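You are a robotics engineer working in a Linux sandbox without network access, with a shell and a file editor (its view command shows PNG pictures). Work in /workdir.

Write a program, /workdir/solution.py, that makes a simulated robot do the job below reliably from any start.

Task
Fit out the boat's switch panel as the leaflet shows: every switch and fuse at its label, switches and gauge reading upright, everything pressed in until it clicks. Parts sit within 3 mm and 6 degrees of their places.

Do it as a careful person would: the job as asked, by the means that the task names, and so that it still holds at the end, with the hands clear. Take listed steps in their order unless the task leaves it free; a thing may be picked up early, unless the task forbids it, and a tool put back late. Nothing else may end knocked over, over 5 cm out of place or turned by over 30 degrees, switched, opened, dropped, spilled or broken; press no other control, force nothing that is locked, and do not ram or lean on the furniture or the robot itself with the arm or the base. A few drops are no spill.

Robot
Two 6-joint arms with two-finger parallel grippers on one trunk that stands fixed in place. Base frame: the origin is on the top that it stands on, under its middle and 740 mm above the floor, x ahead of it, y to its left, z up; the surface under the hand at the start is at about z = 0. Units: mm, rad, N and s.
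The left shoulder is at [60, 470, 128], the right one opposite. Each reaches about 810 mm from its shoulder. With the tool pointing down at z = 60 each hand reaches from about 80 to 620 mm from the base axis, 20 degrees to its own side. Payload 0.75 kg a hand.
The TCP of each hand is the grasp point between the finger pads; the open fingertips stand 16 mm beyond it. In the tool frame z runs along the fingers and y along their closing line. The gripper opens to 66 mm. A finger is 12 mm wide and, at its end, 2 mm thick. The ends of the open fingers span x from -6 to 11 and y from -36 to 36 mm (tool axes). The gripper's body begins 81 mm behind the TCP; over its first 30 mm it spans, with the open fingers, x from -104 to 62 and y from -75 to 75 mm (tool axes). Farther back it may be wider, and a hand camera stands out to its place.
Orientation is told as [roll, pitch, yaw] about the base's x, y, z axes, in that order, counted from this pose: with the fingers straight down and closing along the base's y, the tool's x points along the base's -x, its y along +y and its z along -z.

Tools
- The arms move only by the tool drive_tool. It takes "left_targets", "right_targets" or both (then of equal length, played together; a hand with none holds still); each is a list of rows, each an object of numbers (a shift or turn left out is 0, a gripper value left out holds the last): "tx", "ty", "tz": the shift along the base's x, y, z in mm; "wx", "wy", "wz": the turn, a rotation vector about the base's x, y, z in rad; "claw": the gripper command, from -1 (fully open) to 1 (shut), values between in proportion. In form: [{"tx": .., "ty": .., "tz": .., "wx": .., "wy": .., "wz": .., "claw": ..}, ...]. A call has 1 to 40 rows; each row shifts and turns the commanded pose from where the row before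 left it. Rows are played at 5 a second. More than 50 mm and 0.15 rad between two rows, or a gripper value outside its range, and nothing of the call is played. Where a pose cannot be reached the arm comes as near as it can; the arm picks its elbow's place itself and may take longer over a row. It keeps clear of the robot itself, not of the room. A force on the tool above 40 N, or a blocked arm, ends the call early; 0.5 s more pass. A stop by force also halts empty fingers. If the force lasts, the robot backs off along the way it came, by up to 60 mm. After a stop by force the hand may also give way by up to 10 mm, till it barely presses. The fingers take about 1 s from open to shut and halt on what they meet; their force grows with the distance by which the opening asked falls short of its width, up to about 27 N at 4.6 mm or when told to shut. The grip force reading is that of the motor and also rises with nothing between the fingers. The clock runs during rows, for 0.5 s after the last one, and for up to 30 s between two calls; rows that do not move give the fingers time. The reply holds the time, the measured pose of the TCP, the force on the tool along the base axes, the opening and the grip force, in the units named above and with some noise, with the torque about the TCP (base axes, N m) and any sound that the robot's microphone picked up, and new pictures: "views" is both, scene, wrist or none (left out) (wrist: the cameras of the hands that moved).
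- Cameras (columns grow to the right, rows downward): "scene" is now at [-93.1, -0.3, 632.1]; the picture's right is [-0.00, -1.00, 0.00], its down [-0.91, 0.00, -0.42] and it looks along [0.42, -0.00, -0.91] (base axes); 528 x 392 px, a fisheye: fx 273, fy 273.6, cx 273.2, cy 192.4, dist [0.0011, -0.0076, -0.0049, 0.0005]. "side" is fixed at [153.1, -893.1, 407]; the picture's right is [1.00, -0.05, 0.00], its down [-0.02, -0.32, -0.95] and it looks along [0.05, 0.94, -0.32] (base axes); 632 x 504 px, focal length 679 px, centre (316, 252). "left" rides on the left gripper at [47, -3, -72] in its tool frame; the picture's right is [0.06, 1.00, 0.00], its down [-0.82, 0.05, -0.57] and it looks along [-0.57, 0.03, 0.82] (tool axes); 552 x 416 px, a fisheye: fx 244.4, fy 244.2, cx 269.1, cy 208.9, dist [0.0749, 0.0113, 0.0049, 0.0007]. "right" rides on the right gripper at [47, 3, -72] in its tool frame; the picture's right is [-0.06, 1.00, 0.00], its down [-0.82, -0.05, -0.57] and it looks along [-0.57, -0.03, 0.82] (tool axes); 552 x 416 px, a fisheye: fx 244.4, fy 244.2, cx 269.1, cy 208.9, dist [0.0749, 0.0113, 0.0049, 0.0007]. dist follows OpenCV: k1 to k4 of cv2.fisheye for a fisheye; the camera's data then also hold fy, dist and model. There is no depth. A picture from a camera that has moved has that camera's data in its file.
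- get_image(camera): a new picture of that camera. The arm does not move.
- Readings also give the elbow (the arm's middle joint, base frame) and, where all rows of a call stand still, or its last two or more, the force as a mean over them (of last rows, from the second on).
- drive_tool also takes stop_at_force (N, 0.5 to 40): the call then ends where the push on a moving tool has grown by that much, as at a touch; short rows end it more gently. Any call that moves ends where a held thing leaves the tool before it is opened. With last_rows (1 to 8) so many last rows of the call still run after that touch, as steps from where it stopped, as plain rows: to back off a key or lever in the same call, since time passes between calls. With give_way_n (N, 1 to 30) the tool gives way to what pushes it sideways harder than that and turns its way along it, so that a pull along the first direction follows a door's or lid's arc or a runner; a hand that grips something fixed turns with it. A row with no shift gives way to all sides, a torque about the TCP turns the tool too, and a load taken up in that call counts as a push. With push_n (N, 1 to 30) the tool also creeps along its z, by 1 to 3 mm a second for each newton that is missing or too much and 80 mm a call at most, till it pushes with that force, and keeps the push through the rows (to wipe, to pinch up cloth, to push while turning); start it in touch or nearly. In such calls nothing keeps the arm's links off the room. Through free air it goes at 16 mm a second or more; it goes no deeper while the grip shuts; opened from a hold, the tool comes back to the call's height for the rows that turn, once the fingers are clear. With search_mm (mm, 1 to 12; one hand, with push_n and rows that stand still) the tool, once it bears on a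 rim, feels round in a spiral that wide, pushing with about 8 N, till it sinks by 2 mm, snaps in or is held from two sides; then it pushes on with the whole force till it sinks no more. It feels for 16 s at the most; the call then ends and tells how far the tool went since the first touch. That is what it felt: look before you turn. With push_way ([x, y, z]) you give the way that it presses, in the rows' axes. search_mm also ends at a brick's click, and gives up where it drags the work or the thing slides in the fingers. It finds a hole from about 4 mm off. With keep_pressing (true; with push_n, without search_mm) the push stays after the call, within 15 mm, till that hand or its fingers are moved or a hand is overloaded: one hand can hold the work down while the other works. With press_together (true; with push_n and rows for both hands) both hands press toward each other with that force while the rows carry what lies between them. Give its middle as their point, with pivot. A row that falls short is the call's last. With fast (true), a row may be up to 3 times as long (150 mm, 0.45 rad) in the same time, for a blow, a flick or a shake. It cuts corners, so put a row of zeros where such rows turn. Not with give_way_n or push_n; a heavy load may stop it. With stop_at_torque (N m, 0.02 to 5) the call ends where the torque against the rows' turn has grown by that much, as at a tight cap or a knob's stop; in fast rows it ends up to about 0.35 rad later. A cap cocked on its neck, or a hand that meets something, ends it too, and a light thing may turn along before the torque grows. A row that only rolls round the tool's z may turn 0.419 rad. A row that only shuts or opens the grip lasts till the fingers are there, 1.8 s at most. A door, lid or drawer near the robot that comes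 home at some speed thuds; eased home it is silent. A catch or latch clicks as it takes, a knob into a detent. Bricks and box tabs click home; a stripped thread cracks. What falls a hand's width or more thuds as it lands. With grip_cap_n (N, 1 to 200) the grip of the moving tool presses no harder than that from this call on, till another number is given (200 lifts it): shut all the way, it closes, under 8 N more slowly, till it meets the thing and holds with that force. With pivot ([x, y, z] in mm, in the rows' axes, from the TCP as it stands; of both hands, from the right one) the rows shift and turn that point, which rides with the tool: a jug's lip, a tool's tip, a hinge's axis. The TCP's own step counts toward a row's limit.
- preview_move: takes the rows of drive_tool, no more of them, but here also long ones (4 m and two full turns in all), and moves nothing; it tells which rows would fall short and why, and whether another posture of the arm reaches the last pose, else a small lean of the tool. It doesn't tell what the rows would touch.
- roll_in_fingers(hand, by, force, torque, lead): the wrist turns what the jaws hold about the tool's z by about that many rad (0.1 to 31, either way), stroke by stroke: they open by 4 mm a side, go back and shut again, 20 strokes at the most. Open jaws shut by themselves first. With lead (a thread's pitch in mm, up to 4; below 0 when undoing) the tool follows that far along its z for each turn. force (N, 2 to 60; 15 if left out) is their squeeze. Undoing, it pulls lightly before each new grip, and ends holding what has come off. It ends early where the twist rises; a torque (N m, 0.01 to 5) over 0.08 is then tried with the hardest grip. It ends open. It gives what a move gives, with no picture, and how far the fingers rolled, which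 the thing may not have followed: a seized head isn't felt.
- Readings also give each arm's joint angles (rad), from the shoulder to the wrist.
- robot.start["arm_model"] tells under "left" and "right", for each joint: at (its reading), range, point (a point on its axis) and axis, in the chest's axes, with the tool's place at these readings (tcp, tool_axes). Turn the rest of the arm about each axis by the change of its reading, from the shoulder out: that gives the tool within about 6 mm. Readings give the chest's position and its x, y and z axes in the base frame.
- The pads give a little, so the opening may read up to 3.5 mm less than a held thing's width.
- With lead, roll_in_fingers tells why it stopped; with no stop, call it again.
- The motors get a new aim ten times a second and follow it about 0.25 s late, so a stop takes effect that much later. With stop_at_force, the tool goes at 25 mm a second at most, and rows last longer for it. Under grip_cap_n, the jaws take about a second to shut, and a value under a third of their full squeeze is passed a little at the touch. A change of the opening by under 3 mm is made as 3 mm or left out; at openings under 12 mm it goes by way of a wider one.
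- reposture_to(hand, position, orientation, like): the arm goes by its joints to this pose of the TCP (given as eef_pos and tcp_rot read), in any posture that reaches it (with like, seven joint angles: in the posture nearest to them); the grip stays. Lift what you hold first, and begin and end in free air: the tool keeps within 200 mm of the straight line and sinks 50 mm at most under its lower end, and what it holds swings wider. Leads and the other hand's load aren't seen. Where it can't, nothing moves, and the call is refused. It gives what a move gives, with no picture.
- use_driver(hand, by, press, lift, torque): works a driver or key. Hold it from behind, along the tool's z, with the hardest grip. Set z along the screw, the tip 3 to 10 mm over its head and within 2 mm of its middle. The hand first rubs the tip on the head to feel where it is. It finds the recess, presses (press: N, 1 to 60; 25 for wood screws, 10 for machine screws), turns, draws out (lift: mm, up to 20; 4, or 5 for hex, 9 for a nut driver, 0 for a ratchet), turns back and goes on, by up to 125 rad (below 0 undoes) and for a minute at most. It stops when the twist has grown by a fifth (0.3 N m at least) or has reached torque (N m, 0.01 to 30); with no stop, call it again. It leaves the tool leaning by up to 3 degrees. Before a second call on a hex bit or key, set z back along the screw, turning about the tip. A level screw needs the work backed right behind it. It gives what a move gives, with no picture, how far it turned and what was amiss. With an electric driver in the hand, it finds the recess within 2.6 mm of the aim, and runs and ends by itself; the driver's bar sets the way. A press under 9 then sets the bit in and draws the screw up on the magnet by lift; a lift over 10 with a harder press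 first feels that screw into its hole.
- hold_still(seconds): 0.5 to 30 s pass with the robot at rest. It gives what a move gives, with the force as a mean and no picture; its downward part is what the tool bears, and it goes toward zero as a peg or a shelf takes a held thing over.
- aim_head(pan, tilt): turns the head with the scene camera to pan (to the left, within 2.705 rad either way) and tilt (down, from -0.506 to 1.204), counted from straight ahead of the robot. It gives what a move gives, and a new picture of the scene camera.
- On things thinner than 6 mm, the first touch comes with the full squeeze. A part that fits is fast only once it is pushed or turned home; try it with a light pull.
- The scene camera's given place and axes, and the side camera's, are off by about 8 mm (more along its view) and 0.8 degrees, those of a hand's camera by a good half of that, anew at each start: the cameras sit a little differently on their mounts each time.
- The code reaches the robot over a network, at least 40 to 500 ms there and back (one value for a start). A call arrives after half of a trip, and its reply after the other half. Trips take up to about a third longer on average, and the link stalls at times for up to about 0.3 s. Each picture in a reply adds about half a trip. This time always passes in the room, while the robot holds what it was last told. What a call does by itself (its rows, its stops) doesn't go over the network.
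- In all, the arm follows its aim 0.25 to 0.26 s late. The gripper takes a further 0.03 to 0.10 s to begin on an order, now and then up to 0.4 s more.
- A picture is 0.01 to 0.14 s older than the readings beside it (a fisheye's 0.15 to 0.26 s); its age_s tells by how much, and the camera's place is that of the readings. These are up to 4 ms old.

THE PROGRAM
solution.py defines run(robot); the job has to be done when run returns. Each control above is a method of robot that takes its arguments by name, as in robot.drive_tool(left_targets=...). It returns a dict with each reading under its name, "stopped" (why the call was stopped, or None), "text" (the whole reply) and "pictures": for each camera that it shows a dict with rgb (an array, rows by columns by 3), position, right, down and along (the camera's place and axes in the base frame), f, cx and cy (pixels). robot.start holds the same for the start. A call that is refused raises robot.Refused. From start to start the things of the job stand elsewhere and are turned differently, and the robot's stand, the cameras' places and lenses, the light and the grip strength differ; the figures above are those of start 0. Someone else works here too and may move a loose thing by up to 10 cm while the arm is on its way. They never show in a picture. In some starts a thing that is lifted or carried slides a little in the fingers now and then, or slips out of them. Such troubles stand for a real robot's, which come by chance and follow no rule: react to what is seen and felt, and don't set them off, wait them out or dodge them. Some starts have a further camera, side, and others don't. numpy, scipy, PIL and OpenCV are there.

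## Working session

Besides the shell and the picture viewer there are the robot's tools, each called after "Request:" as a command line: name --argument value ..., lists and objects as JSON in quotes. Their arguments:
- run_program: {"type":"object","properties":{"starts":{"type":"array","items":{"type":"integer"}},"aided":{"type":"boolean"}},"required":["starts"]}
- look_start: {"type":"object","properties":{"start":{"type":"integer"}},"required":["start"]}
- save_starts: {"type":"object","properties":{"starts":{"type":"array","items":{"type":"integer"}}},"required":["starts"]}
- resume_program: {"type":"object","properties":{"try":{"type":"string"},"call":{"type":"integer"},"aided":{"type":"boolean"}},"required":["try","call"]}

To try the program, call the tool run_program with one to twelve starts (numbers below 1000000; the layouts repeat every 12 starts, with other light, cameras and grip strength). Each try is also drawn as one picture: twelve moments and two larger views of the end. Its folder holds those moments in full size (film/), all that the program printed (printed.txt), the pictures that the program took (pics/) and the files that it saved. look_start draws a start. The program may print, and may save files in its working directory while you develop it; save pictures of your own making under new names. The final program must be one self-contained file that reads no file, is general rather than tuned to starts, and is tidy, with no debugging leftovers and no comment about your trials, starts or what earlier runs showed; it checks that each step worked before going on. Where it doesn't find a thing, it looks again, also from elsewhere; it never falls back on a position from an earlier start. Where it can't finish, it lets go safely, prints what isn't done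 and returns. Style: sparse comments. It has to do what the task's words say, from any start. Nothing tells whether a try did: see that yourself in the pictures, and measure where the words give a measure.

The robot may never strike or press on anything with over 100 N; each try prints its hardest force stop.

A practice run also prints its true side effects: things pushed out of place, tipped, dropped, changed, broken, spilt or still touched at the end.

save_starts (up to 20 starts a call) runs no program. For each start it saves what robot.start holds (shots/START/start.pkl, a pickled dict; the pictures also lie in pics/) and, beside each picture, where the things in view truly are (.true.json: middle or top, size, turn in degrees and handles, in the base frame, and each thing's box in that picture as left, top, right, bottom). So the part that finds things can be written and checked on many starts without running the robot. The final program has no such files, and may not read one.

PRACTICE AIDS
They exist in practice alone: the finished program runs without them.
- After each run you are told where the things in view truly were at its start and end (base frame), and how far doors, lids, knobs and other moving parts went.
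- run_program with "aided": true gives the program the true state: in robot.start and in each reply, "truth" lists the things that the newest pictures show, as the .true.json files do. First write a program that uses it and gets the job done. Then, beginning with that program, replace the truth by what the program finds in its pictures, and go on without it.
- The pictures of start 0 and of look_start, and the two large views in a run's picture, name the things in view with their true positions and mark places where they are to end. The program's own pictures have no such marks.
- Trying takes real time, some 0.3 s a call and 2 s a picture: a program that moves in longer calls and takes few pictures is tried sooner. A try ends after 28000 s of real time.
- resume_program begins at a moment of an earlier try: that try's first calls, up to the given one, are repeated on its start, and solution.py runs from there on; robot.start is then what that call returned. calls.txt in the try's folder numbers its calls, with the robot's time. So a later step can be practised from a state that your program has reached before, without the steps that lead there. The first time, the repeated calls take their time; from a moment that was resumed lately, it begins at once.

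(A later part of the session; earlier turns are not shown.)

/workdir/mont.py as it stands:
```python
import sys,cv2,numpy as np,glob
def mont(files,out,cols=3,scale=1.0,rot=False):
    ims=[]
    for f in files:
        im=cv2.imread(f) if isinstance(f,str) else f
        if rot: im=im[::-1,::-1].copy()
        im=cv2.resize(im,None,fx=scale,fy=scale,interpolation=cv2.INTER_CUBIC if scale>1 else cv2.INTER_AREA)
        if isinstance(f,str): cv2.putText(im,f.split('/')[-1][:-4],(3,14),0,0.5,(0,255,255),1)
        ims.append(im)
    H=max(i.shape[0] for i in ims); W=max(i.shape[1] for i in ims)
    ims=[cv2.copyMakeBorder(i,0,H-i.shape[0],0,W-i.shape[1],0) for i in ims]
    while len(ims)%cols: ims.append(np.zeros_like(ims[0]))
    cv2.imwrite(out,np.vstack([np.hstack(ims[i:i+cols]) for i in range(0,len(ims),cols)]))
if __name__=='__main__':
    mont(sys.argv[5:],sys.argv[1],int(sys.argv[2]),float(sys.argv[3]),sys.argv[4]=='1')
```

```bash
cd /workdir && cat src/i_eyes.py debug.py build.sh dev.py
```

```text
# ---------------------------------------------------------------- keeping track of the room

FOUND = 0.42  # the least rating of a thing that is really there


class Trouble(Exception):
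    """A step has not worked out."""


class Eyes:
    def __init__(self, robot, room, arms):
        self.robot, self.room, self.arms = robot, room, arms
        self.calibration, self.gains = None, {}

    def view(self, arm, picture, with_load=True):
        riders = [arm.fingers()] + ([(arm.part.solids, inverse(arm.mount) @ arm.hold)] if arm.part and with_load else [])
        view = View(self.room, picture, arm.camera, riders, self.gains.get(arm, 1.0))
        self.gains[arm] = view.gain
        return view

    def overview(self, pan=0.0, tilt=1.2):
        """A view from the head, whose place the panel tells better than its mount does."""
        reply = self.robot.aim_head(pan=pan, tilt=tilt)
        picture = Picture(reply["pictures"]["scene"])
        keep("scene", None, None, reply, "scene", self.room)  #D
        if self.room.panel is None:
            return picture
        guess = inverse(picture.pose) @ self.room.panel
        into = adjoint(inverse(guess))
        start = match_from_above(picture, picture.pose, PANEL, (156, 66), self.room.panel, 36, np.radians(np.arange(-3, 3.1)), 1.5)[1]
        fit = Fit(picture, PANEL, guess, into @ spread(8, 8, 16, 0.012, 0.012, 0.012) @ into.T, self.room.scene(picture.pose)[1:],
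                  start=inverse(picture.pose) @ start)
        log("overview", fit.quality)  #D
        return View(self.room, picture, self.room.panel @ inverse(fit.pose) if fit.quality > 0.4 else picture.pose)

    def find_panel(self):
        for pan, tilt in ((0, 1.2), (0, 0.9), (0.6, 1.0), (-0.6, 1.0)):
            score, pose = find_panel(self.overview(pan, tilt))
            log("find panel", score)  #D
            if score > 0.55:
                self.room.panel, self.calibration = pose, Calibration(self.arms, pose)
                return
        raise Trouble("the panel is not to be seen")

    def find_leaflet(self):
        self.room.leaflet = None
        score, pose = find_leaflet(self.overview())
        log("leaflet", score, pose[:2, 3])  #D
        self.room.leaflet = pose if score > 0.35 else None

    def fit_mount(self, arm, picture):
        """The camera's place on the hand, from the fingers that it sees."""
        guess, into = inverse(MOUNTS[arm.hand]), adjoint(MOUNTS[arm.hand])
        covariance = into @ spread(3.5, 3.5, 6, 0.006, 0.006, 0.006) @ into.T
        fits = [Fit(picture, finger_model(arm.opening), guess, covariance, up=-guess[:3, 2], reaches=(20, 10, 5, 3),
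                    start=shift(x, y) @ guess) for x, y in ((0, 0), (6, 0), (-6, 0), (0, 6), (0, -6))]
        arm.mount = inverse(max(fits, key=lambda fit: fit.support).pose)

    def fit_panel(self, arm, picture):
        """Refines the calibration. Returns the panel's pose as it is seen from here, or None."""
        view, doubt = self.view(arm, picture), self.calibration.doubt(arm)
        guess, covariance, reaches = self.room.panel, 4 * doubt + spread(0.5, 0.5, 0.5, 0.003, 0.003, 0.003), (6, 3)
        if np.trace(doubt[:3, :3]) > 9:
            guess = match_from_above(picture, arm.camera, PANEL, (156, 66), guess, 40, np.radians(np.arange(-9, 9.1, 1.5)), 2.0, view.riders)[1]
            covariance, reaches = spread(8, 8, 8, 0.05, 0.05, 0.03), (14, 8, 4, 3)
        fit = Fit(picture, PANEL, inverse(arm.camera) @ guess, covariance, view.scene()[1:], ground=TABLE, reaches=reaches)
        log("panel q %.2f sup %d" % (fit.quality, fit.support), vector_of(inverse(self.room.panel) @ arm.camera @ fit.pose) * DEG)  #D
        keep("panel", arm, arm.part, arm.reply, arm.hand, self.room)  #D
        if fit.quality < 0.55 or fit.support < 70:
            return None
        self.calibration.add(arm, fit)
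        before, self.room.panel = self.room.panel, self.calibration.panel
        for part in self.room.parts:
            if part.seated:
                part.pose = self.room.panel @ inverse(before) @ part.pose
        return arm.camera @ fit.pose

    def place(self, thing, pose):
        """Notes a thing's new pose; the stand and the fuses in it move as one."""
        stand = self.room.stand
        group = [stand] + [part for part in self.room.loose() if isinstance(part, Fuse) and self.room.slotted(part.pose)]
        if thing in group and thing.pose is not None and pose is not None and (thing is stand or self.room.slotted(pose)):
            pose = pose @ turn(z=PI * (pose[:3, 0] @ thing.pose[:3, 0] < 0))
            move = pose @ inverse(thing.pose) if thing is stand else shift(*(pose - thing.pose)[:2, 3])
            for each in group:
                each.pose = move @ each.pose
        thing.pose = pose

    def search(self, view, things):
        """Looks for things all over a view; the best match claims its place first."""
        for attempt in range(2):
            found = sorted(((*view.find(thing), thing) for thing in things), key=lambda each: -each[0])
            log("search", *["%s %.2f" % (t.name, q) for q, _, t in found])  #D
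            things = []
            for score, pose, thing in found:
                if score > FOUND and view.rate(thing, pose) > FOUND:
                    self.place(thing, view.upright(thing, pose)[1] if view.riders else pose)
                elif score > FOUND:
                    things.append(thing)

    def survey(self, pan=0.0, tilt=1.2):
        """Brings the places of the loose things up to date by the head's camera."""
        view, stand = self.overview(pan, tilt), self.room.stand
        score, pose = view.find(stand)
        log("stand", score)  #D
        if score > 0.3 and (stand.pose is None or np.linalg.norm(pose[:3, 3] - stand.pose[:3, 3]) > 8):
            self.place(stand, pose)
        large = [part for part in self.room.parts if not part.seated and not isinstance(part, Fuse)]
        for part in large:
            if part.pose is not None and view.shows(part, part.pose) and view.track(part, part.pose)[0] < FOUND:
                part.pose = None
        self.search(view, [part for part in large if part.pose is None])

    def inspect(self, arm, picture, part):
        """Measures a part and its neighbours from close by. Returns whether the part was found."""
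        view, middle = self.view(arm, picture), apply(part.pose, part.centre)
        near = [other for other in self.room.parts if other is not part and other.pose is not None and not other.seated
                and np.linalg.norm(apply(other.pose, other.centre) - middle) < 85 and view.shows(other, other.pose)]
        for each in [part] + near:
            score, pose = view.track(each, each.pose)
            slotted = isinstance(each, Fuse) and self.room.slotted(each.pose)
            if not slotted and (score < 0.55 or each is part and not each.upright):
                score, pose = best_of([(score, pose), view.find(each)])
            if each is part:  #D
                log("pre", score, pose is not None and vector_of(inverse(each.pose) @ pose) * DEG)  #D
                keep("pre", arm, part, arm.reply, arm.hand, self.room)  #D
            elif score < 0.55:  #D
                log("neighbour", each.name, score)  #D
            if score > FOUND:
                clear, turned = view.upright(each, pose)
                self.place(each, turned if clear > 0.3 else pose)
                if each is part and each.marked:  #D
                    log("marks", clear, np.degrees(yaw_of(inverse(pose) @ turned)))  #D
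            elif each is part:
                self.place(each, each.pose if slotted else None)
                return False
        self.search(view, [other for other in self.room.parts if other.pose is None and not isinstance(other, Fuse)])
        return True

    def fit_held(self, arm, picture):
        """Measures how a part sits in the fingers."""
        part, view = arm.part, self.view(arm, picture, with_load=False)
        guess, into = inverse(arm.mount) @ arm.hold, adjoint(inverse(arm.hold) @ shift(*PAD))

        def fit(sigmas, reaches, start=guess):
            return Fit(picture, part.solids, guess, into @ spread(*sigmas) @ into.T, view.scene(part), view.up, TABLE, reaches, start)

        best = fit((1, 0.3, 0.4, 0.01, 0.02, 0.015), (8, 4, 3))
        starts = [inverse(arm.mount) @ shift(*PAD) @ shift(z=z) @ turn(y=y) @ shift(*-PAD) @ arm.hold
                  for z, y in ((0, 0), (3, 0), (-3, 0), (0, 0.2), (0, -0.2))]
        slid = max((fit((3, 0.3, 3, 0.01, 0.2, 0.015), (12, 6, 3), start) for start in starts), key=lambda each: each.support)
        log("  hold q %.2f" % best.quality, vector_of(inverse(arm.hold) @ arm.mount @ best.pose) * DEG, "slid %.2f" % (slid.support / (best.support + 1e-6)), vector_of(inverse(arm.hold) @ arm.mount @ slid.pose) * DEG)  #D
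        if slid.support > 1.2 * best.support + 2:
            best = slid
        clear, pose = view.upright(part, arm.camera @ best.pose)
        arm.hold = inverse(arm.pose) @ pose if clear > 0.3 else arm.mount @ best.pose
        keep("held", arm, arm.part, arm.reply, arm.hand, self.room)  #D

    def fit_seated(self, arm, picture, part):
        """Measures a part that should be in its seat. Returns its offset from there, or None."""
        panel = self.fit_panel(arm, picture)
        view, panel = self.view(arm, picture), self.room.panel if panel is None else panel
        into = adjoint(shift(z=-part.depth))
        covariance = into @ spread(0.6, 0.6, 2, 0.05, 0.05, 0.04 * (not part.round) + 1e-4) @ into.T
        seat = min((panel @ seat for seat in part.seats()), key=lambda seat: np.linalg.norm(between(seat, part.pose)[3:]))
        guess = inverse(arm.camera) @ seat
        fit = max((Fit(picture, part.solids, guess, covariance, view.scene(part), view.up, TABLE, start=guess @ shift(z=z))
                   for z in (0, 3, 6)), key=lambda each: each.support)
        clear, pose = view.upright(part, arm.camera @ fit.pose)
        offset = vector_of(inverse(seat) @ (pose if clear > 0.3 else arm.camera @ fit.pose))
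        there = view.rate(part, pose) > 0.25 or fit.quality > 0.45
        log("  sits q %.2f rate %.2f marks %.2f" % (fit.quality, view.rate(part, pose), clear), offset * DEG)  #D
        part.pose = self.room.panel @ inverse(panel) @ seat @ pose_of(offset) if there else None
        keep("sits", arm, part, arm.reply, arm.hand, self.room)  #D
        return offset if there else None
import pickle,sys,time,traceback
np.set_printoptions(precision=1,suppress=True,linewidth=200)
DEG=np.array([1,1,1,57.3,57.3,57.3]); KEPT=[]
def log(*a): print(*[('%.2f'%x if isinstance(x,float) else ' '.join(str(x).split())) for x in a],flush=True)
def keep(tag,a,part,reply,cam,room):
    if cam in reply['pictures']: KEPT.append(dict(tag=tag,cam=cam,time=reply['time'],pic=reply['pictures'][cam],truth=reply.get('truth'),part=part and part.name,tool=a and a.pose,mount=a and a.mount,opening=a and a.opening,hold=a.hold if a and a.part else None,panel=room.panel,stand=room.stand.pose,leaflet=room.leaflet,poses={p.name:p.pose for p in room.parts}))
_note=Arm.note
def note(self,reply):
    _note(self,reply)
    if reply.get('heard'): log('   ***',reply['heard'],reply['time'])
    if reply.get('stopped'): log('   STOP',reply['stopped'],reply['time'])
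Arm.note=note
_run=run
def run(robot):
    t0=time.process_time()
    with open('out.txt','w') as sys.stdout:
        try: _run(robot)
        except Exception: traceback.print_exc(file=sys.stdout); sys.__stdout__.write('CRASH\n')
        finally: pickle.dump(KEPT,open('log.pkl','wb')); print('cpu',round(time.process_time()-t0))
    sys.stdout=sys.__stdout__
#!/bin/bash
cd /workdir
if [ "$1" = final ]; then cat src/[a-j]_*.py | grep -v '#D$' > solution.py; else cat src/[a-j]_*.py debug.py > solution.py; fi
python3 -c "import ast;ast.parse(open('solution.py').read())" && wc -l solution.py
import glob,pickle,sys,json
import numpy as np
np.set_printoptions(precision=2,suppress=True,linewidth=200)
for f in sorted(glob.glob('/workdir/src/[a-i]_*.py')): exec(compile(open(f).read(),f,'exec'))
from mont import mont
from ld import pics
def draw(pic,fit=None,k=2,crop=None,g=0.7,pts=None):
    im=(255*(pic.rgb[...,::-1]/255.)**g).astype(np.uint8); im=cv2.resize(im,None,fx=k,fy=k,interpolation=cv2.INTER_CUBIC)
    for f in (fit if isinstance(fit,list) else [fit]):
        if f is None or not hasattr(f,'edges'): continue
        px=pic.project(apply(f.pose,f.edges.points))
        for p,w,w0 in zip(px,f.weight,f.edges.weight):
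            cv2.circle(im,tuple(np.round(((p+.5)*k-.5)*16).astype(int)),20,(0,255,0) if w>0.3*w0 else (0,0,255),-1,cv2.LINE_AA,4)
    if pts is not None:
        for p in pts: cv2.circle(im,tuple(np.round(((p+.5)*k-.5)*16).astype(int)),20,(255,255,0),-1,cv2.LINE_AA,4)
    if crop is not None:
        (x,y),w=np.round(np.array(crop[:2])*k).astype(int),int(crop[2]*k)
        x=np.clip(x,0,im.shape[1]); y=np.clip(y,0,im.shape[0])
        im=cv2.copyMakeBorder(im,w,w,w,w,0)[y:y+2*w,x:x+2*w]
    return im[::-1,::-1].copy()
def synth(pic,scene,up,ground=(165,160,140)):
    px=np.stack(np.meshgrid(np.arange(pic.size[0]),np.arange(pic.size[1])),-1)
    return np.clip(render(scene,pic.rays(px).reshape(-1,3),up,ground)[1],0,255).reshape(*px.shape[:2],3).astype(np.uint8)
def sample_ids(build,D,fit):
    """how each edge point moves with the dimensions: returns dict name -> (n,3) derivative"""
    def bodies(S): return [b for s in S for b in (s,*s.holes)]
    B=bodies(build(D)); P=fit.edges.points
    A=np.vstack([b.corners[b.edges[:,0]] for b in B]); Bb=np.vstack([b.corners[b.edges[:,1]] for b in B])
    ok=np.concatenate([np.full(len(b.edges),b.weight>0) for b in B])
    d=Bb-A; t=np.clip(np.einsum('nec,ec->ne',P[:,None]-A,d)/(np.sum(d*d,1)+1e-12),0,1)
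    dist=np.linalg.norm(P[:,None]-A-t[...,None]*d,axis=2)+(~ok)*9; e=dist.argmin(1); t=t[np.arange(len(P)),e]
    return e,t
def edge_table(S):
    B=[b for s in S for b in (s,*s.holes)]
    return np.vstack([b.corners[b.edges[:,0]] for b in B]),np.vstack([b.corners[b.edges[:,1]] for b in B])
def bundle(build,D,free,views,iters=4,sig=3.0,verbose=True,reaches=(4,3)):
    """views: list of dict(pic,pose,cov,guess,others,up); updates D and poses"""
    for it in range(iters):
        S=build(D); A0,B0=edge_table(S); dT={}
        for n in free:
            A1,B1=edge_table(build({**D,n:D[n]+0.02})); dT[n]=((A1-A0)/0.02,(B1-B0)/0.02)
        H=np.eye(len(free))/sig**2; g=np.zeros(len(free)); Q=[]; R=[]
        for v in views:
            f=Fit(v['pic'],S,v.get('guess',v['pose']),v['cov'],v.get('others',()),v.get('up'),reaches=reaches,start=v['pose'],**({'ground':v['ground']} if 'ground' in v else {})); v['pose']=f.pose; v['fit']=f; Q.append(f.quality)
            if not hasattr(f,'edges'): continue
            E=f.edges; e,t=sample_ids(build,D,f); base=E.offsets(f.pose)
            Jp=np.array([(E.offsets(f.pose@pose_of(d))-base)/d.sum() for d in np.diag([0.05]*3+[0.001]*3)]).T
            Jd=[]
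            for n in free:
                dp=dT[n][0][e]*(1-t[:,None])+dT[n][1][e]*t[:,None]
                Jd.append((np.sum((E.picture.project(apply(f.pose,E.points+0.02*dp))-E.pixels)*E.across,1)-base)/0.02)
            Jd=np.array(Jd).T; err,good=E.match(f.pose,1.0); w=E.weight*good/(1+(err/1.2)**2)**2/0.64
            pr=np.linalg.inv(v['cov']); Hpp=(Jp.T*w)@Jp+pr; Hpd=(Jp.T*w)@Jd; gp=(Jp.T*w)@err+pr@vector_of(inverse(f.pose)@v.get('guess',v['pose']))
            H+=(Jd.T*w)@Jd-Hpd.T@np.linalg.solve(Hpp,Hpd); g+=(Jd.T*w)@err-Hpd.T@np.linalg.solve(Hpp,gp)
            R.append(np.sqrt(np.sum(w*err**2)/(w.sum()+1e-9)))
        dx=np.linalg.solve(H,g)
        for n,x in zip(free,dx): D[n]+=x
        if verbose: print(it,'q',np.round(np.mean(Q),3),'rms',np.round(np.mean(R),3),'step',np.abs(dx).max().round(2))
    sd=np.sqrt(np.diag(np.linalg.inv(H)))
    if verbose: print(' '.join(f'{n}={D[n]:.2f}({s:.2f})' for n,s in zip(free,sd)))
    return D
def colours(views,S):
    """median real colour for each rendered colour"""
    from collections import defaultdict
    A=defaultdict(list)
    for v in views:
        pic=v['pic']; px=np.stack(np.meshgrid(np.arange(pic.size[0]),np.arange(pic.size[1])),-1)
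        d,c,o=render([(S,v['pose']),*v.get('others',())],pic.rays(px).reshape(-1,3),v['pose'][:3,2] if v.get('up') is None else v['up'],(0,0,0))
        key=(np.round(c/3).astype(int)@[1,256,65536]*(o==0)).reshape(px.shape[:2]).astype(np.float32)
        ok=(cv2.erode(key,np.ones((3,3)))==cv2.dilate(key,np.ones((3,3))))&(key>0)&pic.shows(px,10)
        for k in np.unique(key[ok]): A[int(k)].append(pic.rgb[ok&(key==k)])
    for k,x in sorted(A.items(),key=lambda a:-sum(map(len,a[1])))[:24]:
        x=np.vstack(x); print([k%256*3,k//256%256*3,k//65536*3],len(x),np.median(x,0),end=' | ')
    print()
def read(r,h): return frame(Rotation.from_euler('xyz',r[h+'_tcp_rot']).as_matrix(),r[h+'_eef_pos'])@DOWN
NOM=MOUNTS
def fitmount(pic,h,w):
    g=inverse(NOM[h]); A=adjoint(NOM[h]); cov=A@spread(3.5,3.5,6,.006,.006,.006)@A.T
    return max((Fit(pic,finger_model(w),g,cov,up=-g[:3,2],reaches=(20,10,5,3),start=shift(*d)@g) for d in [(0,0,0),(6,0,0),(-6,0,0),(0,6,0),(0,-6,0)]),key=lambda f:f.support)
DEG=np.array([1,1,1,57.3,57.3,57.3])
```

```bash
cd /workdir && cat src/j_job.py; ls runs | tail -8; ls
```

```text
# ---------------------------------------------------------------- the job

def centred(hold, grip):
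    """A part's pose in the tool's frame, once the fingers have squared it up between them."""
    across = hold[:3, :3] @ grip.pose[:3, 1]
    hold = shift(*PAD) @ turn(*np.cross(across, (0, 1, 0))) @ shift(*-PAD) @ hold
    return shift(y=-apply(hold @ grip.pose, PAD)[1]) @ hold


class Insertion:
    """Puts the part that an arm holds into its seat. Heights are above the seat, y is the closing line."""

    def __init__(self, job, plan):
        self.job, self.arm, self.part = job, plan.arm, plan.arm.part
        self.spin = turn(z=plan.grip.angle)
        self.place = inverse(job.room.panel) @ plan.goal @ self.spin
        self.seat = job.room.panel @ self.place

    def tool(self, height, lean=0.0, x=0.0, y=0.0):
        return self.seat @ shift(x, y - 7 * lean, height) @ turn(x=-lean) @ inverse(self.arm.hold @ self.spin)

    def height(self):
        return (inverse(self.seat) @ self.arm.pose @ self.arm.hold)[2, 3]

    def push(self, forces, lean=0.0):
        self.arm.bear(self.tool(self.height(), lean), self.arm.hold[:3, 3], np.array(forces) @ self.seat[:3, :3].T, rest=2)
        self.state("push %s" % np.array(forces)[-1])  #D

    def state(self, tag):  #D
        log(" ", tag, vector_of(inverse(self.seat) @ self.arm.pose @ self.arm.hold @ self.spin) * DEG, round(self.arm.force[2]))  #D
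#D
    def aim(self, x, y):
        arm, part, lean = self.arm, self.part, self.part.lean
        hover = part.depth + 4 + 14 * lean
        arm.go(self.tool(hover + 4, lean), 6, free=False)
        arm.settle(self.tool(hover + 4, lean), 2.0)
        picture = arm.relax(look=True)
        self.job.check(arm)
        panel = self.job.eyes.fit_panel(arm, picture)
        self.seat = (self.job.room.panel if panel is None else panel) @ self.place
        self.job.eyes.fit_held(arm, picture)
        if np.abs(between(arm.pose, self.tool(hover, lean))[3:]).max() > 0.45:
            raise Trouble(f"the {part.name} sits askew in the fingers")
        arm.go(self.tool(hover, lean, x, y), 3)
        arm.settle(self.tool(hover, lean, x, y), 1.4)
        arm.trim(arm.hold[:3, 3], (self.tool(part.depth - 1.5 * isinstance(part, Fuse), lean, x, y) @ arm.hold)[:3, 3])
        self.job.check(arm)
        self.state("hover")  #D

    def enter(self):
        """Lowers the part lightly. Returns whether it has sunk in."""
        part, lean = self.part, self.part.lean
        inside = part.depth - np.clip(0.32 * part.depth, 0, 5)
        self.arm.dip(self.height() - part.depth, 0.008 if isinstance(part, Fuse) else 0.012)
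        self.state("dip")  #D
        for forces in ([(0, 20 * lean * s, -4) for s in (0.25, 0.5, 0.75, 1)], [(0, 0, -6)], [(0, 0, -8)] * (part.depth < 10)):
            if self.height() > inside and forces:
                self.push(forces, lean)
        self.job.check(self.arm)
        return self.height() < inside

    def run(self):
        arm, part = self.arm, self.part
        self.job.travel(arm, self.tool(part.depth + 17, part.lean))
        for x, y in ((0, 0), (0, 0), (0.7, 0), (-0.7, 0), (0, 0.7), (0, -0.7), (0, 0), (1.4, 0), (-1.4, 0)):
            self.aim(x, y)
            since = len(arm.sounds)
            if self.enter():
                break
        else:
            arm.go(self.tool(part.depth + 17), 6, free=False)
            raise Trouble(f"the {part.name} does not enter")
        pushes = [(0, 0, 6), (0, 0, 10), (0, 0, 14)]
        if isinstance(part, Fuse):
            pushes += [(6, 0, 14), (-6, 0, 14), (0, 0, 18), (0, 3, 18), (0, -3, 18), (8, 0, 18), (-8, 0, 18)]
        else:
            pushes += [(0, 0, 18), (0, 0, 22)]
            height = max(self.height(), 2)
            arm.follow([self.tool(height + s * (2 - height), part.lean * max(0, 1 - 2 * s)) for s in np.linspace(0.1, 1, 8)], free=False)
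            self.state("deep")  #D
        for x, y, force in pushes:
            if not arm.heard("snap", since) and not arm.reply["stopped"] and self.height() > -2:
                self.push([(x * s, y * s, -force) for s in (np.linspace(0, 1, 5) if x or y else [1])])
        picture = self.job.let_go(arm)
        self.job.judge(arm, picture, part, arm.heard("snap", since))


class Job:
    def __init__(self, robot):
        self.robot = robot
        self.arms = [Arm(robot, hand) for hand in HANDS]
        self.room = Room([arm.links.shoulder for arm in self.arms])
        self.eyes = Eyes(robot, self.room, self.arms)

    def check(self, arm):
        if arm.part and arm.opening < arm.width - max(2, 0.15 * arm.width):
            part, arm.part, part.pose = arm.part, None, None
            self.last_seen = apply(arm.pose, PAD)
            raise Trouble(f"the {part.name} has slipped out")
        if arm.reply["stopped"]:
            raise Trouble(f"the {arm.hand} arm was stopped")

    def travel(self, arm, goal, opening=None, look=False):
        for other in self.arms:
            if other is not arm and not other.parked():
                self.travel(other, other.home)
        way = route(self.room, arm, goal, opening or 0)
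        if way is None:
            raise Trouble(f"there is no clear way for the {arm.hand} arm")
        picture = arm.follow(way, opening=opening, rest=2, look=look)
        self.check(arm)
        return picture

    def park(self):
        for arm in sorted(self.arms, key=Arm.parked):
            if not arm.parked():
                self.travel(arm, arm.home)

    def prepare(self):
        """Finds the panel, and calibrates each arm and its camera on it."""
        for arm in self.arms:
            self.eyes.fit_mount(arm, arm.go(arm.home, opening=66, rest=3, look=True))
        self.eyes.find_panel()
        self.eyes.find_leaflet()
        views = ((0, 190, 140, -1.57, 0, -0.3), (-50, 110, 115, -0.4, 0.15, -0.2), (30, 80, 125, -2.4, -0.15, 0),
                 (-20, 20, 120, 0, 0, 0.1), (0, 90, 115, -1.5, 0, 0.1), (0, 130, 150, -0.8, 0, 0), (-30, 60, 140, -2, 0, -0.1))
        for arm in self.arms:
            good = 0
            for x, y, z, yaw, roll, pitch in views:
                pose = shift(*self.room.panel[:2, 3]) @ flat(x, arm.side * y, arm.side * yaw, z) @ turn(roll, pitch) @ DOWN
                if good < 5 and route(self.room, arm, pose, 66):
                    good += self.eyes.fit_panel(arm, self.travel(arm, pose, look=True)) is not None
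            log("calibrated", good, arm.offsets * 57.3)  #D
            if good < 2:
                raise Trouble(f"the {arm.hand} hand's camera does not make out the panel")
        self.park()
        self.eyes.find_leaflet()
        self.eyes.survey()

    def look_for(self, part):
        """Searches with the hands' cameras: where it was last, at the stand, then all over the table."""
        room, fuse = self.room, isinstance(part, Fuse)
        places = [(self.last_seen, 2)] * (self.last_seen is not None)
        places += [(room.stand.pose[:3, 3], 3)] * (fuse and room.stand.pose is not None) if room.stand.pose is not None else []
        places += [((x, y), 1) for x, y in itertools.product((200, 50, 350), (0, -150, 150, -290, 290))]
        for place, views in places:
            point = (*place[:2], min(room.floor((*place[:2], 0)), 25))
            for arm, pose in itertools.islice(viewpoints(room, self.arms, point), views):
                view = self.eyes.view(arm, self.travel(arm, pose, 66, look=True))
                keep("look", arm, part, arm.reply, arm.hand, self.room)  #D
                self.eyes.search(view, [each for each in room.parts if each.pose is None and (fuse or each is part)])
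                if part.pose is not None:
                    return
        raise Trouble(f"the {part.name} is not to be found")

    def plan(self, part):
        plan = plan_for(self.room, self.arms, part)
        if plan is None:
            raise Trouble(f"there is no grip for the {part.name}")
        log("plan", plan.arm.hand, round(np.degrees(plan.grip.angle)), round(plan.grip.slant, 1), plan.opening, plan.to_seat)  #D
        return plan

    def take(self, part):
        plan, height = self.plan(part), 55
        for look in range(6):
            arm, before = plan.arm, part.pose
            self.travel(arm, shift(z=height) @ part.pose @ plan.grip.pose, plan.opening)
            if height < 30:
                arm.settle(shift(z=height) @ part.pose @ plan.grip.pose, 2.0)
            self.last_seen = part.pose[:3, 3]
            if not self.eyes.inspect(arm, arm.relax(look=True), part):
                raise Trouble(f"the {part.name} is not where it was")
            moved = between(before, part.pose)
            steady = np.linalg.norm(moved[:3]) < 4 and np.linalg.norm(moved[3:]) < 0.15
            grasp = part.pose @ plan.grip.pose
            if height < 30 and steady and crowding(self.room, part, grasp[None], plan.opening)[0] < np.inf:
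                break
            plan, height = self.plan(part), 22 if np.linalg.norm(moved[:3]) < 25 else 55
        else:
            raise Trouble(f"the {part.name} is not seen twice in one place")
        arm.go(shift(z=1) @ grasp, 5)
        self.check(arm)
        miss = arm.settle(grasp, 1.0)
        self.check(arm)
        arm.relax(opening=0, rest=6)
        log("grip", arm.opening, miss, vector_of(inverse(grasp) @ arm.pose) * DEG)  #D
        if abs(arm.opening + 1.2 - plan.grip.width) > 2.5:
            arm.drive(opening=plan.opening, rest=5)
            raise Trouble(f"the fingers have missed the {part.name}")
        arm.part, arm.width, arm.hold = part, arm.opening, centred(inverse(arm.pose) @ part.pose, plan.grip)
        picture = arm.go(shift(z=36) @ arm.pose, 6, rest=2, look=True)
        self.check(arm)
        self.eyes.fit_held(arm, picture)
        return plan

    def let_go(self, arm):
        part, arm.part = arm.part, None
        part.pose = arm.pose @ arm.hold
        arm.relax()
        arm.drive(opening=max(arm.opening + 8, 14), rest=5)
        return arm.go(shift(z=28) @ arm.pose, 6, rest=2, look=True)

    def set_down(self, arm, goal):
        part, tool = arm.part, goal @ inverse(arm.hold)
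        self.travel(arm, shift(z=10) @ tool)
        arm.settle(shift(z=4) @ tool, 1.5)
        arm.dip(4, 0.008)
        picture = self.let_go(arm)
        part.pose, self.last_seen = goal, goal[:3, 3]
        self.eyes.inspect(arm, picture, part)

    def judge(self, arm, picture, part, snapped):
        """A part is fitted when it has clicked and is seen in its place."""
        part.seated = True
        offset = self.eyes.fit_seated(arm, picture, part)
        straight = offset is not None and np.linalg.norm(offset[:3]) < 3 and np.linalg.norm(offset[3:]) < 0.1
        part.seated = snapped and straight
        log("  seated", part.seated, snapped)  #D
        if offset is None:
            self.last_seen = apply(self.room.panel, part.seat[:3, 3])
            raise Trouble(f"the {part.name} is not in its seat")

    def in_seat(self, part):
        offsets = np.array([vector_of(inverse(self.room.panel @ seat) @ part.pose) for seat in part.seats()])
        return np.any(np.all(np.abs(offsets) < (2, 2, 6, 0.15, 0.15, 0.15 if part.round and not part.marked else 0.08), 1))

    def press(self, part):
        """Presses a part that stands in its seat home with the fingertips."""
        grips = [grip for grip in part.grips if grip.by_head and abs(grip.slant) < 0.55 and grip.width == part.head[0]]
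        costs = ratings(self.room, self.arms, part, part.pose, grips, 0) + [3 * abs(grip.slant) for grip in grips]
        for a, k in zip(*np.unravel_index(np.argsort(costs, None)[:12], costs.shape)):
            arm, grip = self.arms[a], grips[k]
            tip = np.array([3.8 + np.clip(53 * grip.slant, -5.3, 5.3), 0, 16])
            touch = part.pose @ shift(z=part.size[2]) @ frame(grip.pose[:3, :3]) @ shift(*-tip)
            if costs[a, k] < np.inf and arm.reaches(touch):
                break
        else:
            raise Trouble(f"the {part.name} cannot be pressed")
        self.travel(arm, shift(z=10) @ touch, part.span)
        arm.settle(shift(z=3) @ touch, 1.2)
        arm.trim(tip, apply(touch, tip), 0.5, 5)
        self.check(arm)
        since = len(arm.sounds)
        arm.dip(arm.pose[2, 3] - touch[2, 3], 0.008)
        for force in (8, 14, 20, 25, 29):
            if not arm.heard("snap", since) and not arm.reply["stopped"]:
                arm.bear(shift(z=arm.pose[2, 3] - touch[2, 3]) @ touch, tip, [(0, 0, -force)], rest=2)
                log("  press", force, between(touch, arm.pose) * DEG, round(arm.force[2]))  #D
        arm.relax()
        arm.go(shift(z=20) @ arm.pose, 6)
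        picture = arm.drive(opening=max(30, part.span + 14), rest=4, look=True)
        self.judge(arm, picture, part, arm.heard("snap", since))

    def put_aside(self, arm):
        """Sets a held part down where the table is free."""
        part = arm.part
        for (x, y), yaw in itertools.product(free_spots(self.room, part), np.arange(0, 2 * PI, PI / 4)):
            goal = flat(x, y, yaw_of(arm.pose @ arm.hold) + yaw) @ part.rests[0]
            tool = goal @ inverse(arm.hold)
            if crowding(self.room, part, tool[None], arm.opening + 8)[0] + strain(arm, tool) < np.inf and arm.reaches(tool):
                return self.set_down(arm, goal)
        raise Trouble(f"there is no room to set the {part.name} down")

    def withdraw(self):
        for arm in self.arms:
            if not arm.parked():
                arm.go(raised(arm.pose, 105), 10, free=False)
                self.check(arm)
                if arm.part:
                    self.put_aside(arm)
        self.park()

    def fit(self, part):
        log("==", part.name)  #D
        self.last_seen, troubled, pressed = None, False, False
        for attempt in range(10):
            try:
                if troubled:
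                    self.withdraw()
                    self.eyes.survey()
                troubled = False
                if part.pose is None:
                    self.look_for(part)
                if self.in_seat(part) and not pressed:
                    pressed = True
                    self.press(part)
                else:
                    plan, pressed = self.take(part), False
                    if plan.to_seat:
                        Insertion(self, plan).run()
                    else:
                        self.set_down(plan.arm, plan.goal)
                if part.seated:
                    return
            except Trouble as trouble:
                print(f"Trying again: {trouble}.")
                troubled = True
        self.withdraw()


def run(robot):
    job = Job(robot)
    try:
        job.prepare()
        for part in job.room.parts:
            job.fit(part)
        job.withdraw()
    except Trouble as trouble:
        print(f"Stopped: {trouble}.")
    missing = [part.name for part in job.room.parts if not part.seated]
    print("Not fitted: " + ", ".join(missing) + "." if missing else "The panel is fitted out.")
018_start0
019_start0
020_start0
021_start0
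022_start0
023_start0
024_start0
025_start0
base0.py
build.sh
cal1.pkl
cal1.py
cal2.py
cal3.py
cal4.py
d1.py
d2.py
debug.py
dev.py
dev_head.txt
ex10.py
ex11.py
ex12.py
ex13.py
ex2.py
ex3.py
ex4.py
ex5.py
ex6.py
ex7.py
ex8.py
ex9.py
exlib.py
explore.py
g1.py
g2.py
g3.py
g4.py
g5.py
g6.py
k1.py
k2.py
k3.py
k4.py
k5.py
kin0.py
ld.py
m_fing.py
m_fing2.py
m_fing3.py
m_panel.py
m_panel2.py
m_parts.py
m_parts2.py
mont.py
mount0.pkl
o1.txt
o2.txt
p1.py
panel0.pkl
panel1.pkl
pics
plot.py
quiet.py
runs
shots
solution.py
src
start0
stub_eyes.py
t1.py
t2.py
t3.py
t4.py
t5.py
t6.py
t7.py
t8.py
v
vis0.py
zoom.py
```

```bash
cd /workdir && grep -v "^panel\| push\| hover\| dip\| deep\|\*\*\*\|^search$" runs/025_start0/out.txt | cut -c1-200 | head -190; cat g3.py
```

```text
find panel 0.79
overview 0.86
leaflet 0.86 [398. -16.]
calibrated 5 [-0.3 0.1 0.2 2. 0.2 -0.6]
calibrated 5 [ 0.9 0.4 -0.4 -1.6 -0.2 -5. ]
overview 0.85
leaflet 0.87 [389.5 -24. ]
overview 0.85
stand 0.60
search gauge 0.92 blue switch 0.73 outlet 0.69 yellow switch 0.69 dust cap 0.64 green switch 0.63 white switch 0.61 red switch 0.51
== red switch
plan left 180 0.00 53 True
pre 0.58 [-0.6 -0.3 0.5 -0. -0. 0.1]
marks 0.30009928 180.00
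plan left 0 0.00 53 True
pre 0.67 [ 0. -0.2 0.2 0.1 -0.1 0.1]
marks 0.37896195 0.00
grip 38.00 0.84 [ 0.6 -0.5 -0. -0.2 0.1 0.7]
hold q 0.91 [-0.2 -0.2 -0.5 -0. 0.1 0.2] slid 1.00 [-0.1 -0.3 -0.7 -0.1 0.2 0.2]
hold q 0.76 [ 0.1 -0.1 -0. -0. 0.3 0.3] slid 0.99 [ 0.1 -0.1 -0.1 -0. 0.4 0.3]
sits q 0.87 rate 0.44 marks 0.51 [ 0. 0.1 0.8 0.2 -0.3 -0.3]
seated True True
== white switch
plan left 0 0.00 53 True
pre 0.59 [-0. 0. 0.3 0. -0.1 0.3]
marks 0.8675703 0.00
plan left 0 0.00 53 True
pre 0.47 [-0. -0. -0. 0. 0. -0.1]
marks 0.7691603 0.00
grip 38.00 0.96 [ 0.4 -0.9 0. 0.1 -0.1 -0.3]
hold q 0.53 [-0.4 -0.2 -0. 0. 0.8 0.1] slid 1.15 [ 6.9 -0.1 2.5 0.1 -16.9 0.3]
hold q 0.66 [-0. 0. -0. 0.1 -0.9 0.1] slid 1.16 [ 7.9 0.1 1.6 0.1 -17.8 0.2]
sits q 0.96 rate 0.48 marks 0.76 [ 0.2 0.1 0.2 0.2 -0.2 -0.1]
seated True True
== blue switch
plan left 0 0.00 53 True
pre 0.78 [ 0.1 0.9 0.3 0. -0. -0.1]
marks 0.39105573 0.00
plan left 0 0.00 53 True
pre 0.78 [-0.1 0. 0.1 0.1 -0. -0. ]
marks 0.44267374 0.00
grip 38.00 0.82 [ 0.5 0.4 -0.1 -0. -0.1 0.4]
hold q 0.84 [ 0.7 -0.1 -0.4 0. -0.2 0.4] slid 0.99 [ 0.7 -0.2 -0.6 -0.1 0. 0.4]
hold q 0.70 [ 0.4 -0.1 -0. -0.2 -0.3 0.3] slid 1.02 [ 0.5 -0.1 -0.1 -0.2 -0.5 0.3]
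sits q 0.81 rate 0.63 marks 0.55 [-0. 0.1 1.2 0.1 -0.4 -0.2]
seated True True
== green switch
plan left 0 0.20 53 True
pre 0.64 [ 1.2 -1.6 0.2 0. 0.1 -0.8]
marks 0.49114835 180.00
plan left 0 0.20 53 True
pre 0.34 [-0. 0.2 0.1 0. -0. 0.4]
Trying again: the green switch is not where it was.
overview 0.80
stand 0.58
search green switch 0.64
plan left 0 0.20 53 True
pre 0.64 [ 2. -0.4 0.1 0. 0. -0.9]
marks 0.45002607 180.00
plan left 0 0.20 53 True
pre 0.32 [ 0.2 0.1 0.3 0. -0. 0.5]
Trying again: the green switch is not where it was.
overview 0.81
stand 0.59
search green switch 0.63
plan left 0 0.20 53 True
pre 0.64 [ 1.9 -0.8 0.2 0. 0. -0.7]
marks 0.4582671 180.00
plan left 0 0.20 53 True
pre 0.33 [-0.1 -0. 0.1 0. -0. 0.1]
Trying again: the green switch is not where it was.
overview 0.81
stand 0.59
search green switch 0.64
plan left 0 0.20 53 True
pre 0.64 [ 1.9 -0.7 0.3 0. 0.1 -1. ]
marks 0.38846153 180.00
plan left 0 0.20 53 True
pre 0.33 [-0.1 0.1 0.1 0. -0. 0.3]
Trying again: the green switch is not where it was.
overview 0.81
stand 0.59
search green switch 0.63
plan left 0 0.20 53 True
pre 0.64 [ 2. -0.8 0.2 0. 0. -1. ]
marks 0.4742889 180.00
plan left 0 0.20 53 True
pre 0.33 [ 0. 0.1 0.2 0. -0. 0.3]
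Trying again: the green switch is not where it was.
overview 0.81
stand 0.59
search green switch 0.63
plan left 0 0.20 53 True
pre 0.63 [ 1.5 -0.9 0.2 0. 0. -0.7]
marks 0.4268571 180.00
plan left 0 0.20 53 True
pre 0.34 [-0.4 -0.1 -0. 0. -0. 0.2]
Trying again: the green switch is not where it was.
overview 0.80
stand 0.58
search green switch 0.64
plan left 0 0.20 53 True
pre 0.63 [ 1.9 -0.8 0.2 0. 0.1 -0.9]
marks 0.4893341 180.00
plan left 0 0.20 53 True
pre 0.33 [-0.1 -0.2 0.1 0. -0. 0.4]
Trying again: the green switch is not where it was.
overview 0.81
stand 0.58
search green switch 0.64
plan left 0 0.20 53 True
pre 0.64 [ 1.1 -1.6 0.2 0. 0.1 -0.8]
marks 0.3854346 180.00
plan left 0 0.20 53 True
pre 0.33 [-0.7 -0.9 0.1 0. -0. 0.3]
Trying again: the green switch is not where it was.
overview 0.81
stand 0.60
search green switch 0.63
plan left 0 0.20 53 True
pre 0.64 [ 1.3 -0.1 0.1 0. 0. -0.7]
marks 0.41910684 180.00
plan left 0 0.20 53 True
pre 0.34 [-0.8 0.8 0.2 0. -0. 0.3]
Trying again: the green switch is not where it was.
overview 0.81
stand 0.58
search green switch 0.64
plan left 0 0.20 53 True
pre 0.64 [ 1.4 -0.3 0.2 0. 0.1 -0.8]
marks 0.47814444 180.00
plan left 0 0.20 53 True
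pre 0.32 [-0.6 0.5 -0. 0. -0. 0.3]
Trying again: the green switch is not where it was.
== yellow switch
plan left 0 0.40 53 True
pre 0.55 [ 0.4 0.6 0.8 -0. 0. 0.3]
marks 0.7031026 0.00
search green switch 0.37
plan left 0 0.40 53 True
pre 0.45 [-0.1 -0.3 0.6 0. 0. -0.6]
marks 0.7269022 0.00
search green switch 0.36
grip 38.00 0.91 [ 0.1 0.7 0.4 0.1 -0.1 0.3]
hold q 0.63 [-0.3 -0.1 -0.1 0.2 1.1 0.3] slid 0.99 [-0.2 -0.1 -0.4 0. 1.4 0.3]
hold q 0.69 [ 0. 0. -0.2 0. 0.5 -0.1] slid 1.04 [ 0.3 -0. -0.8 -0.2 1.1 0.1]
sits q 0.81 rate 0.46 marks 0.67 [-0.1 0. 0.8 0.2 0.8 0.3]
seated True True
== orange fuse
search orange fuse 0.78 yellow fuse 0.75 green switch 0.68 purple fuse 0.63 blue fuse 0.61 red fuse 0.18
plan right 0 0.20 19.20 True
pre 0.78 [-0.2 0.4 -0. 0. -0. -0.9]
plan right 0 0.20 19.20 True
pre 0.80 [-0.2 0. -0.1 0. 0. 0.3]
grip 3.80 1.84 [-0.6 -1.2 0.2 0.3 -0.3 -0.4]
hold q 0.60 [ 0.2 -0.1 0. -0. -0. 0. ] slid 1.11 [ 1.2 -0.1 -0.2 -0. -3.3 0. ]
hold q 0.55 [-0.5 -0.1 -0. 0.1 -0.2 0.3] slid 1.05 [-0.5 -0.1 0.6 0.1 -2.7 0.2]
hold q 0.60 [ 0. 0. 0.1 0.2 -0.2 0.1] slid 1.14 [ 0.6 0.1 0.4 0.2 -4.6 0.1]
sits q 0.82 rate 0.83 marks 0.00 [0.1 0.3 0.8 1.9 0.1 2.1]
seated True True
== purple fuse
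plan right 0 0.00 19.20 True
pre 0.71 [-0.2 -3.4 0. 0. -0. 1.2]
neighbour yellow fuse 0.55
plan right 0 0.00 19.20 True
pre 0.75 [ 0.1 -0.7 -0. 0.1 -0. 0.1]
grip 3.80 0.97 [ 0.5 -0. -0.3 -0.2 -0. -0.1]
hold q 0.83 [-0.3 0. -0.1 -0. -0.1 -0. ] slid 1.10 [ 1. -0.1 -1.2 -0.1 -3.2 0.1]
hold q 0.65 [ 0. -0.1 0.1 0.1 -0.1 0.2] slid 1.62 [ 0.2 0.1 2.4 0. -5.9 0.1]
hold q 0.53 [-0.1 0.1 0. 0. 0. 0.1] slid 1.16 [ 0.2 0.1 0.3 0. -2.3 0. ]
hold q 0.55 [-0. 0. 0. 0. -0. 0.2] slid 1.17 [ 0.8 0.1 0.5 0. -6.2 0. ]
hold q 0.50 [-0. -0. 0.1 0. 0. 0.2] slid 1.17 [ 0.3 0.1 1.1 0. -3.6 0. ]
hold q 0.58 [-0. 0. 0. 0.1 0. 0.2] slid 1.08 [ 0.4 0. 0.2 0. -2.7 0.1]
hold q 0.53 [-0.1 0. -0. 0. -0.1 0.1] slid 1.44 [ 1.6 0. -0.2 -0.2 -11.4 -0.1]
STOP stopped in row 7 (right hand): the force on the tool passed its limit at 42 N (the readings are from after the stop); the commanded pose is now the measured one 1123.20
sits q 0.29 rate 0.18 marks 0.00 [ 0.1 -0. 0.2 0.5 0.5 0.5]
seated False False
Trying again: the purple fuse is not in its seat.
Trying again: there is no clear way for the right arm.
Trying again: there is no clear way for the right arm.
Trying again: there is no clear way for the right arm.
Trying again: there is no clear way for the right arm.
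Trying again: there is no clear way for the right arm.
Trying again: there is no clear way for the right arm.
Trying again: there is no clear way for the right arm.
Trying again: there is no clear way for the right arm.
Trying again: there is no clear way for the right arm.
Stopped: there is no clear way for the right arm.
Not fitted: green switch, purple fuse, red fuse, yellow fuse, blue fuse, gauge, outlet, dust cap.
cpu 72
from dev import *
K=pickle.load(open(sys.argv[1]+'/log.pkl','rb')); out=[]; parts={p.name:p for p in parts_list()}
for k in K:
    if k['part']==sys.argv[2] and k['tag'] in('held','pre'):
        pic=Picture(k['pic']); p=parts[k['part']]; cam=k['tool']@k['mount']; g=inverse(k['mount'])@k['hold'] if k['tag']=='held' else inverse(cam)@k['poses'][p.name]
        f=Fit(pic,p.solids,g,spread(*[.001]*3,*[1e-5]*3),[(finger_model(k['opening']),inverse(k['mount'])),(PANEL,inverse(cam)@k['panel'])],inverse(cam)[:3,2],TABLE,reaches=(3,))
        c=pic.project(apply(g,(0,0,p.size[2]/2))); w=int(p.size.max()*0.85*244/np.linalg.norm(g[:3,3])+14); out.append(cv2.resize(draw(pic,f,4,(*c,w),0.6),(500,500)))
mont(out[:int(sys.argv[3])],'v/a.png',3)
```

```bash
cd /workdir && export OMP_NUM_THREADS=1 && cat mont.py ld.py && python3 g3.py runs/025_start0 "purple fuse" 9
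```

```text
import sys,cv2,numpy as np,glob
def mont(files,out,cols=3,scale=1.0,rot=False):
    ims=[]
    for f in files:
        im=cv2.imread(f) if isinstance(f,str) else f
        if rot: im=im[::-1,::-1].copy()
        im=cv2.resize(im,None,fx=scale,fy=scale,interpolation=cv2.INTER_CUBIC if scale>1 else cv2.INTER_AREA)
        if isinstance(f,str): cv2.putText(im,f.split('/')[-1][:-4],(3,14),0,0.5,(0,255,255),1)
        ims.append(im)
    H=max(i.shape[0] for i in ims); W=max(i.shape[1] for i in ims)
    ims=[cv2.copyMakeBorder(i,0,H-i.shape[0],0,W-i.shape[1],0) for i in ims]
    while len(ims)%cols: ims.append(np.zeros_like(ims[0]))
    cv2.imwrite(out,np.vstack([np.hstack(ims[i:i+cols]) for i in range(0,len(ims),cols)]))
if __name__=='__main__':
    mont(sys.argv[5:],sys.argv[1],int(sys.argv[2]),float(sys.argv[3]),sys.argv[4]=='1')
import pickle,numpy as np
def pics(run,name='log.pkl'):
    L=pickle.load(open(f'runs/{run}/{name}','rb')); out=[]
    for h,c,r in L[1:]:
        if h in r.get('pictures',{}): out.append((h,r,r['pictures'][h]))
    return out
```

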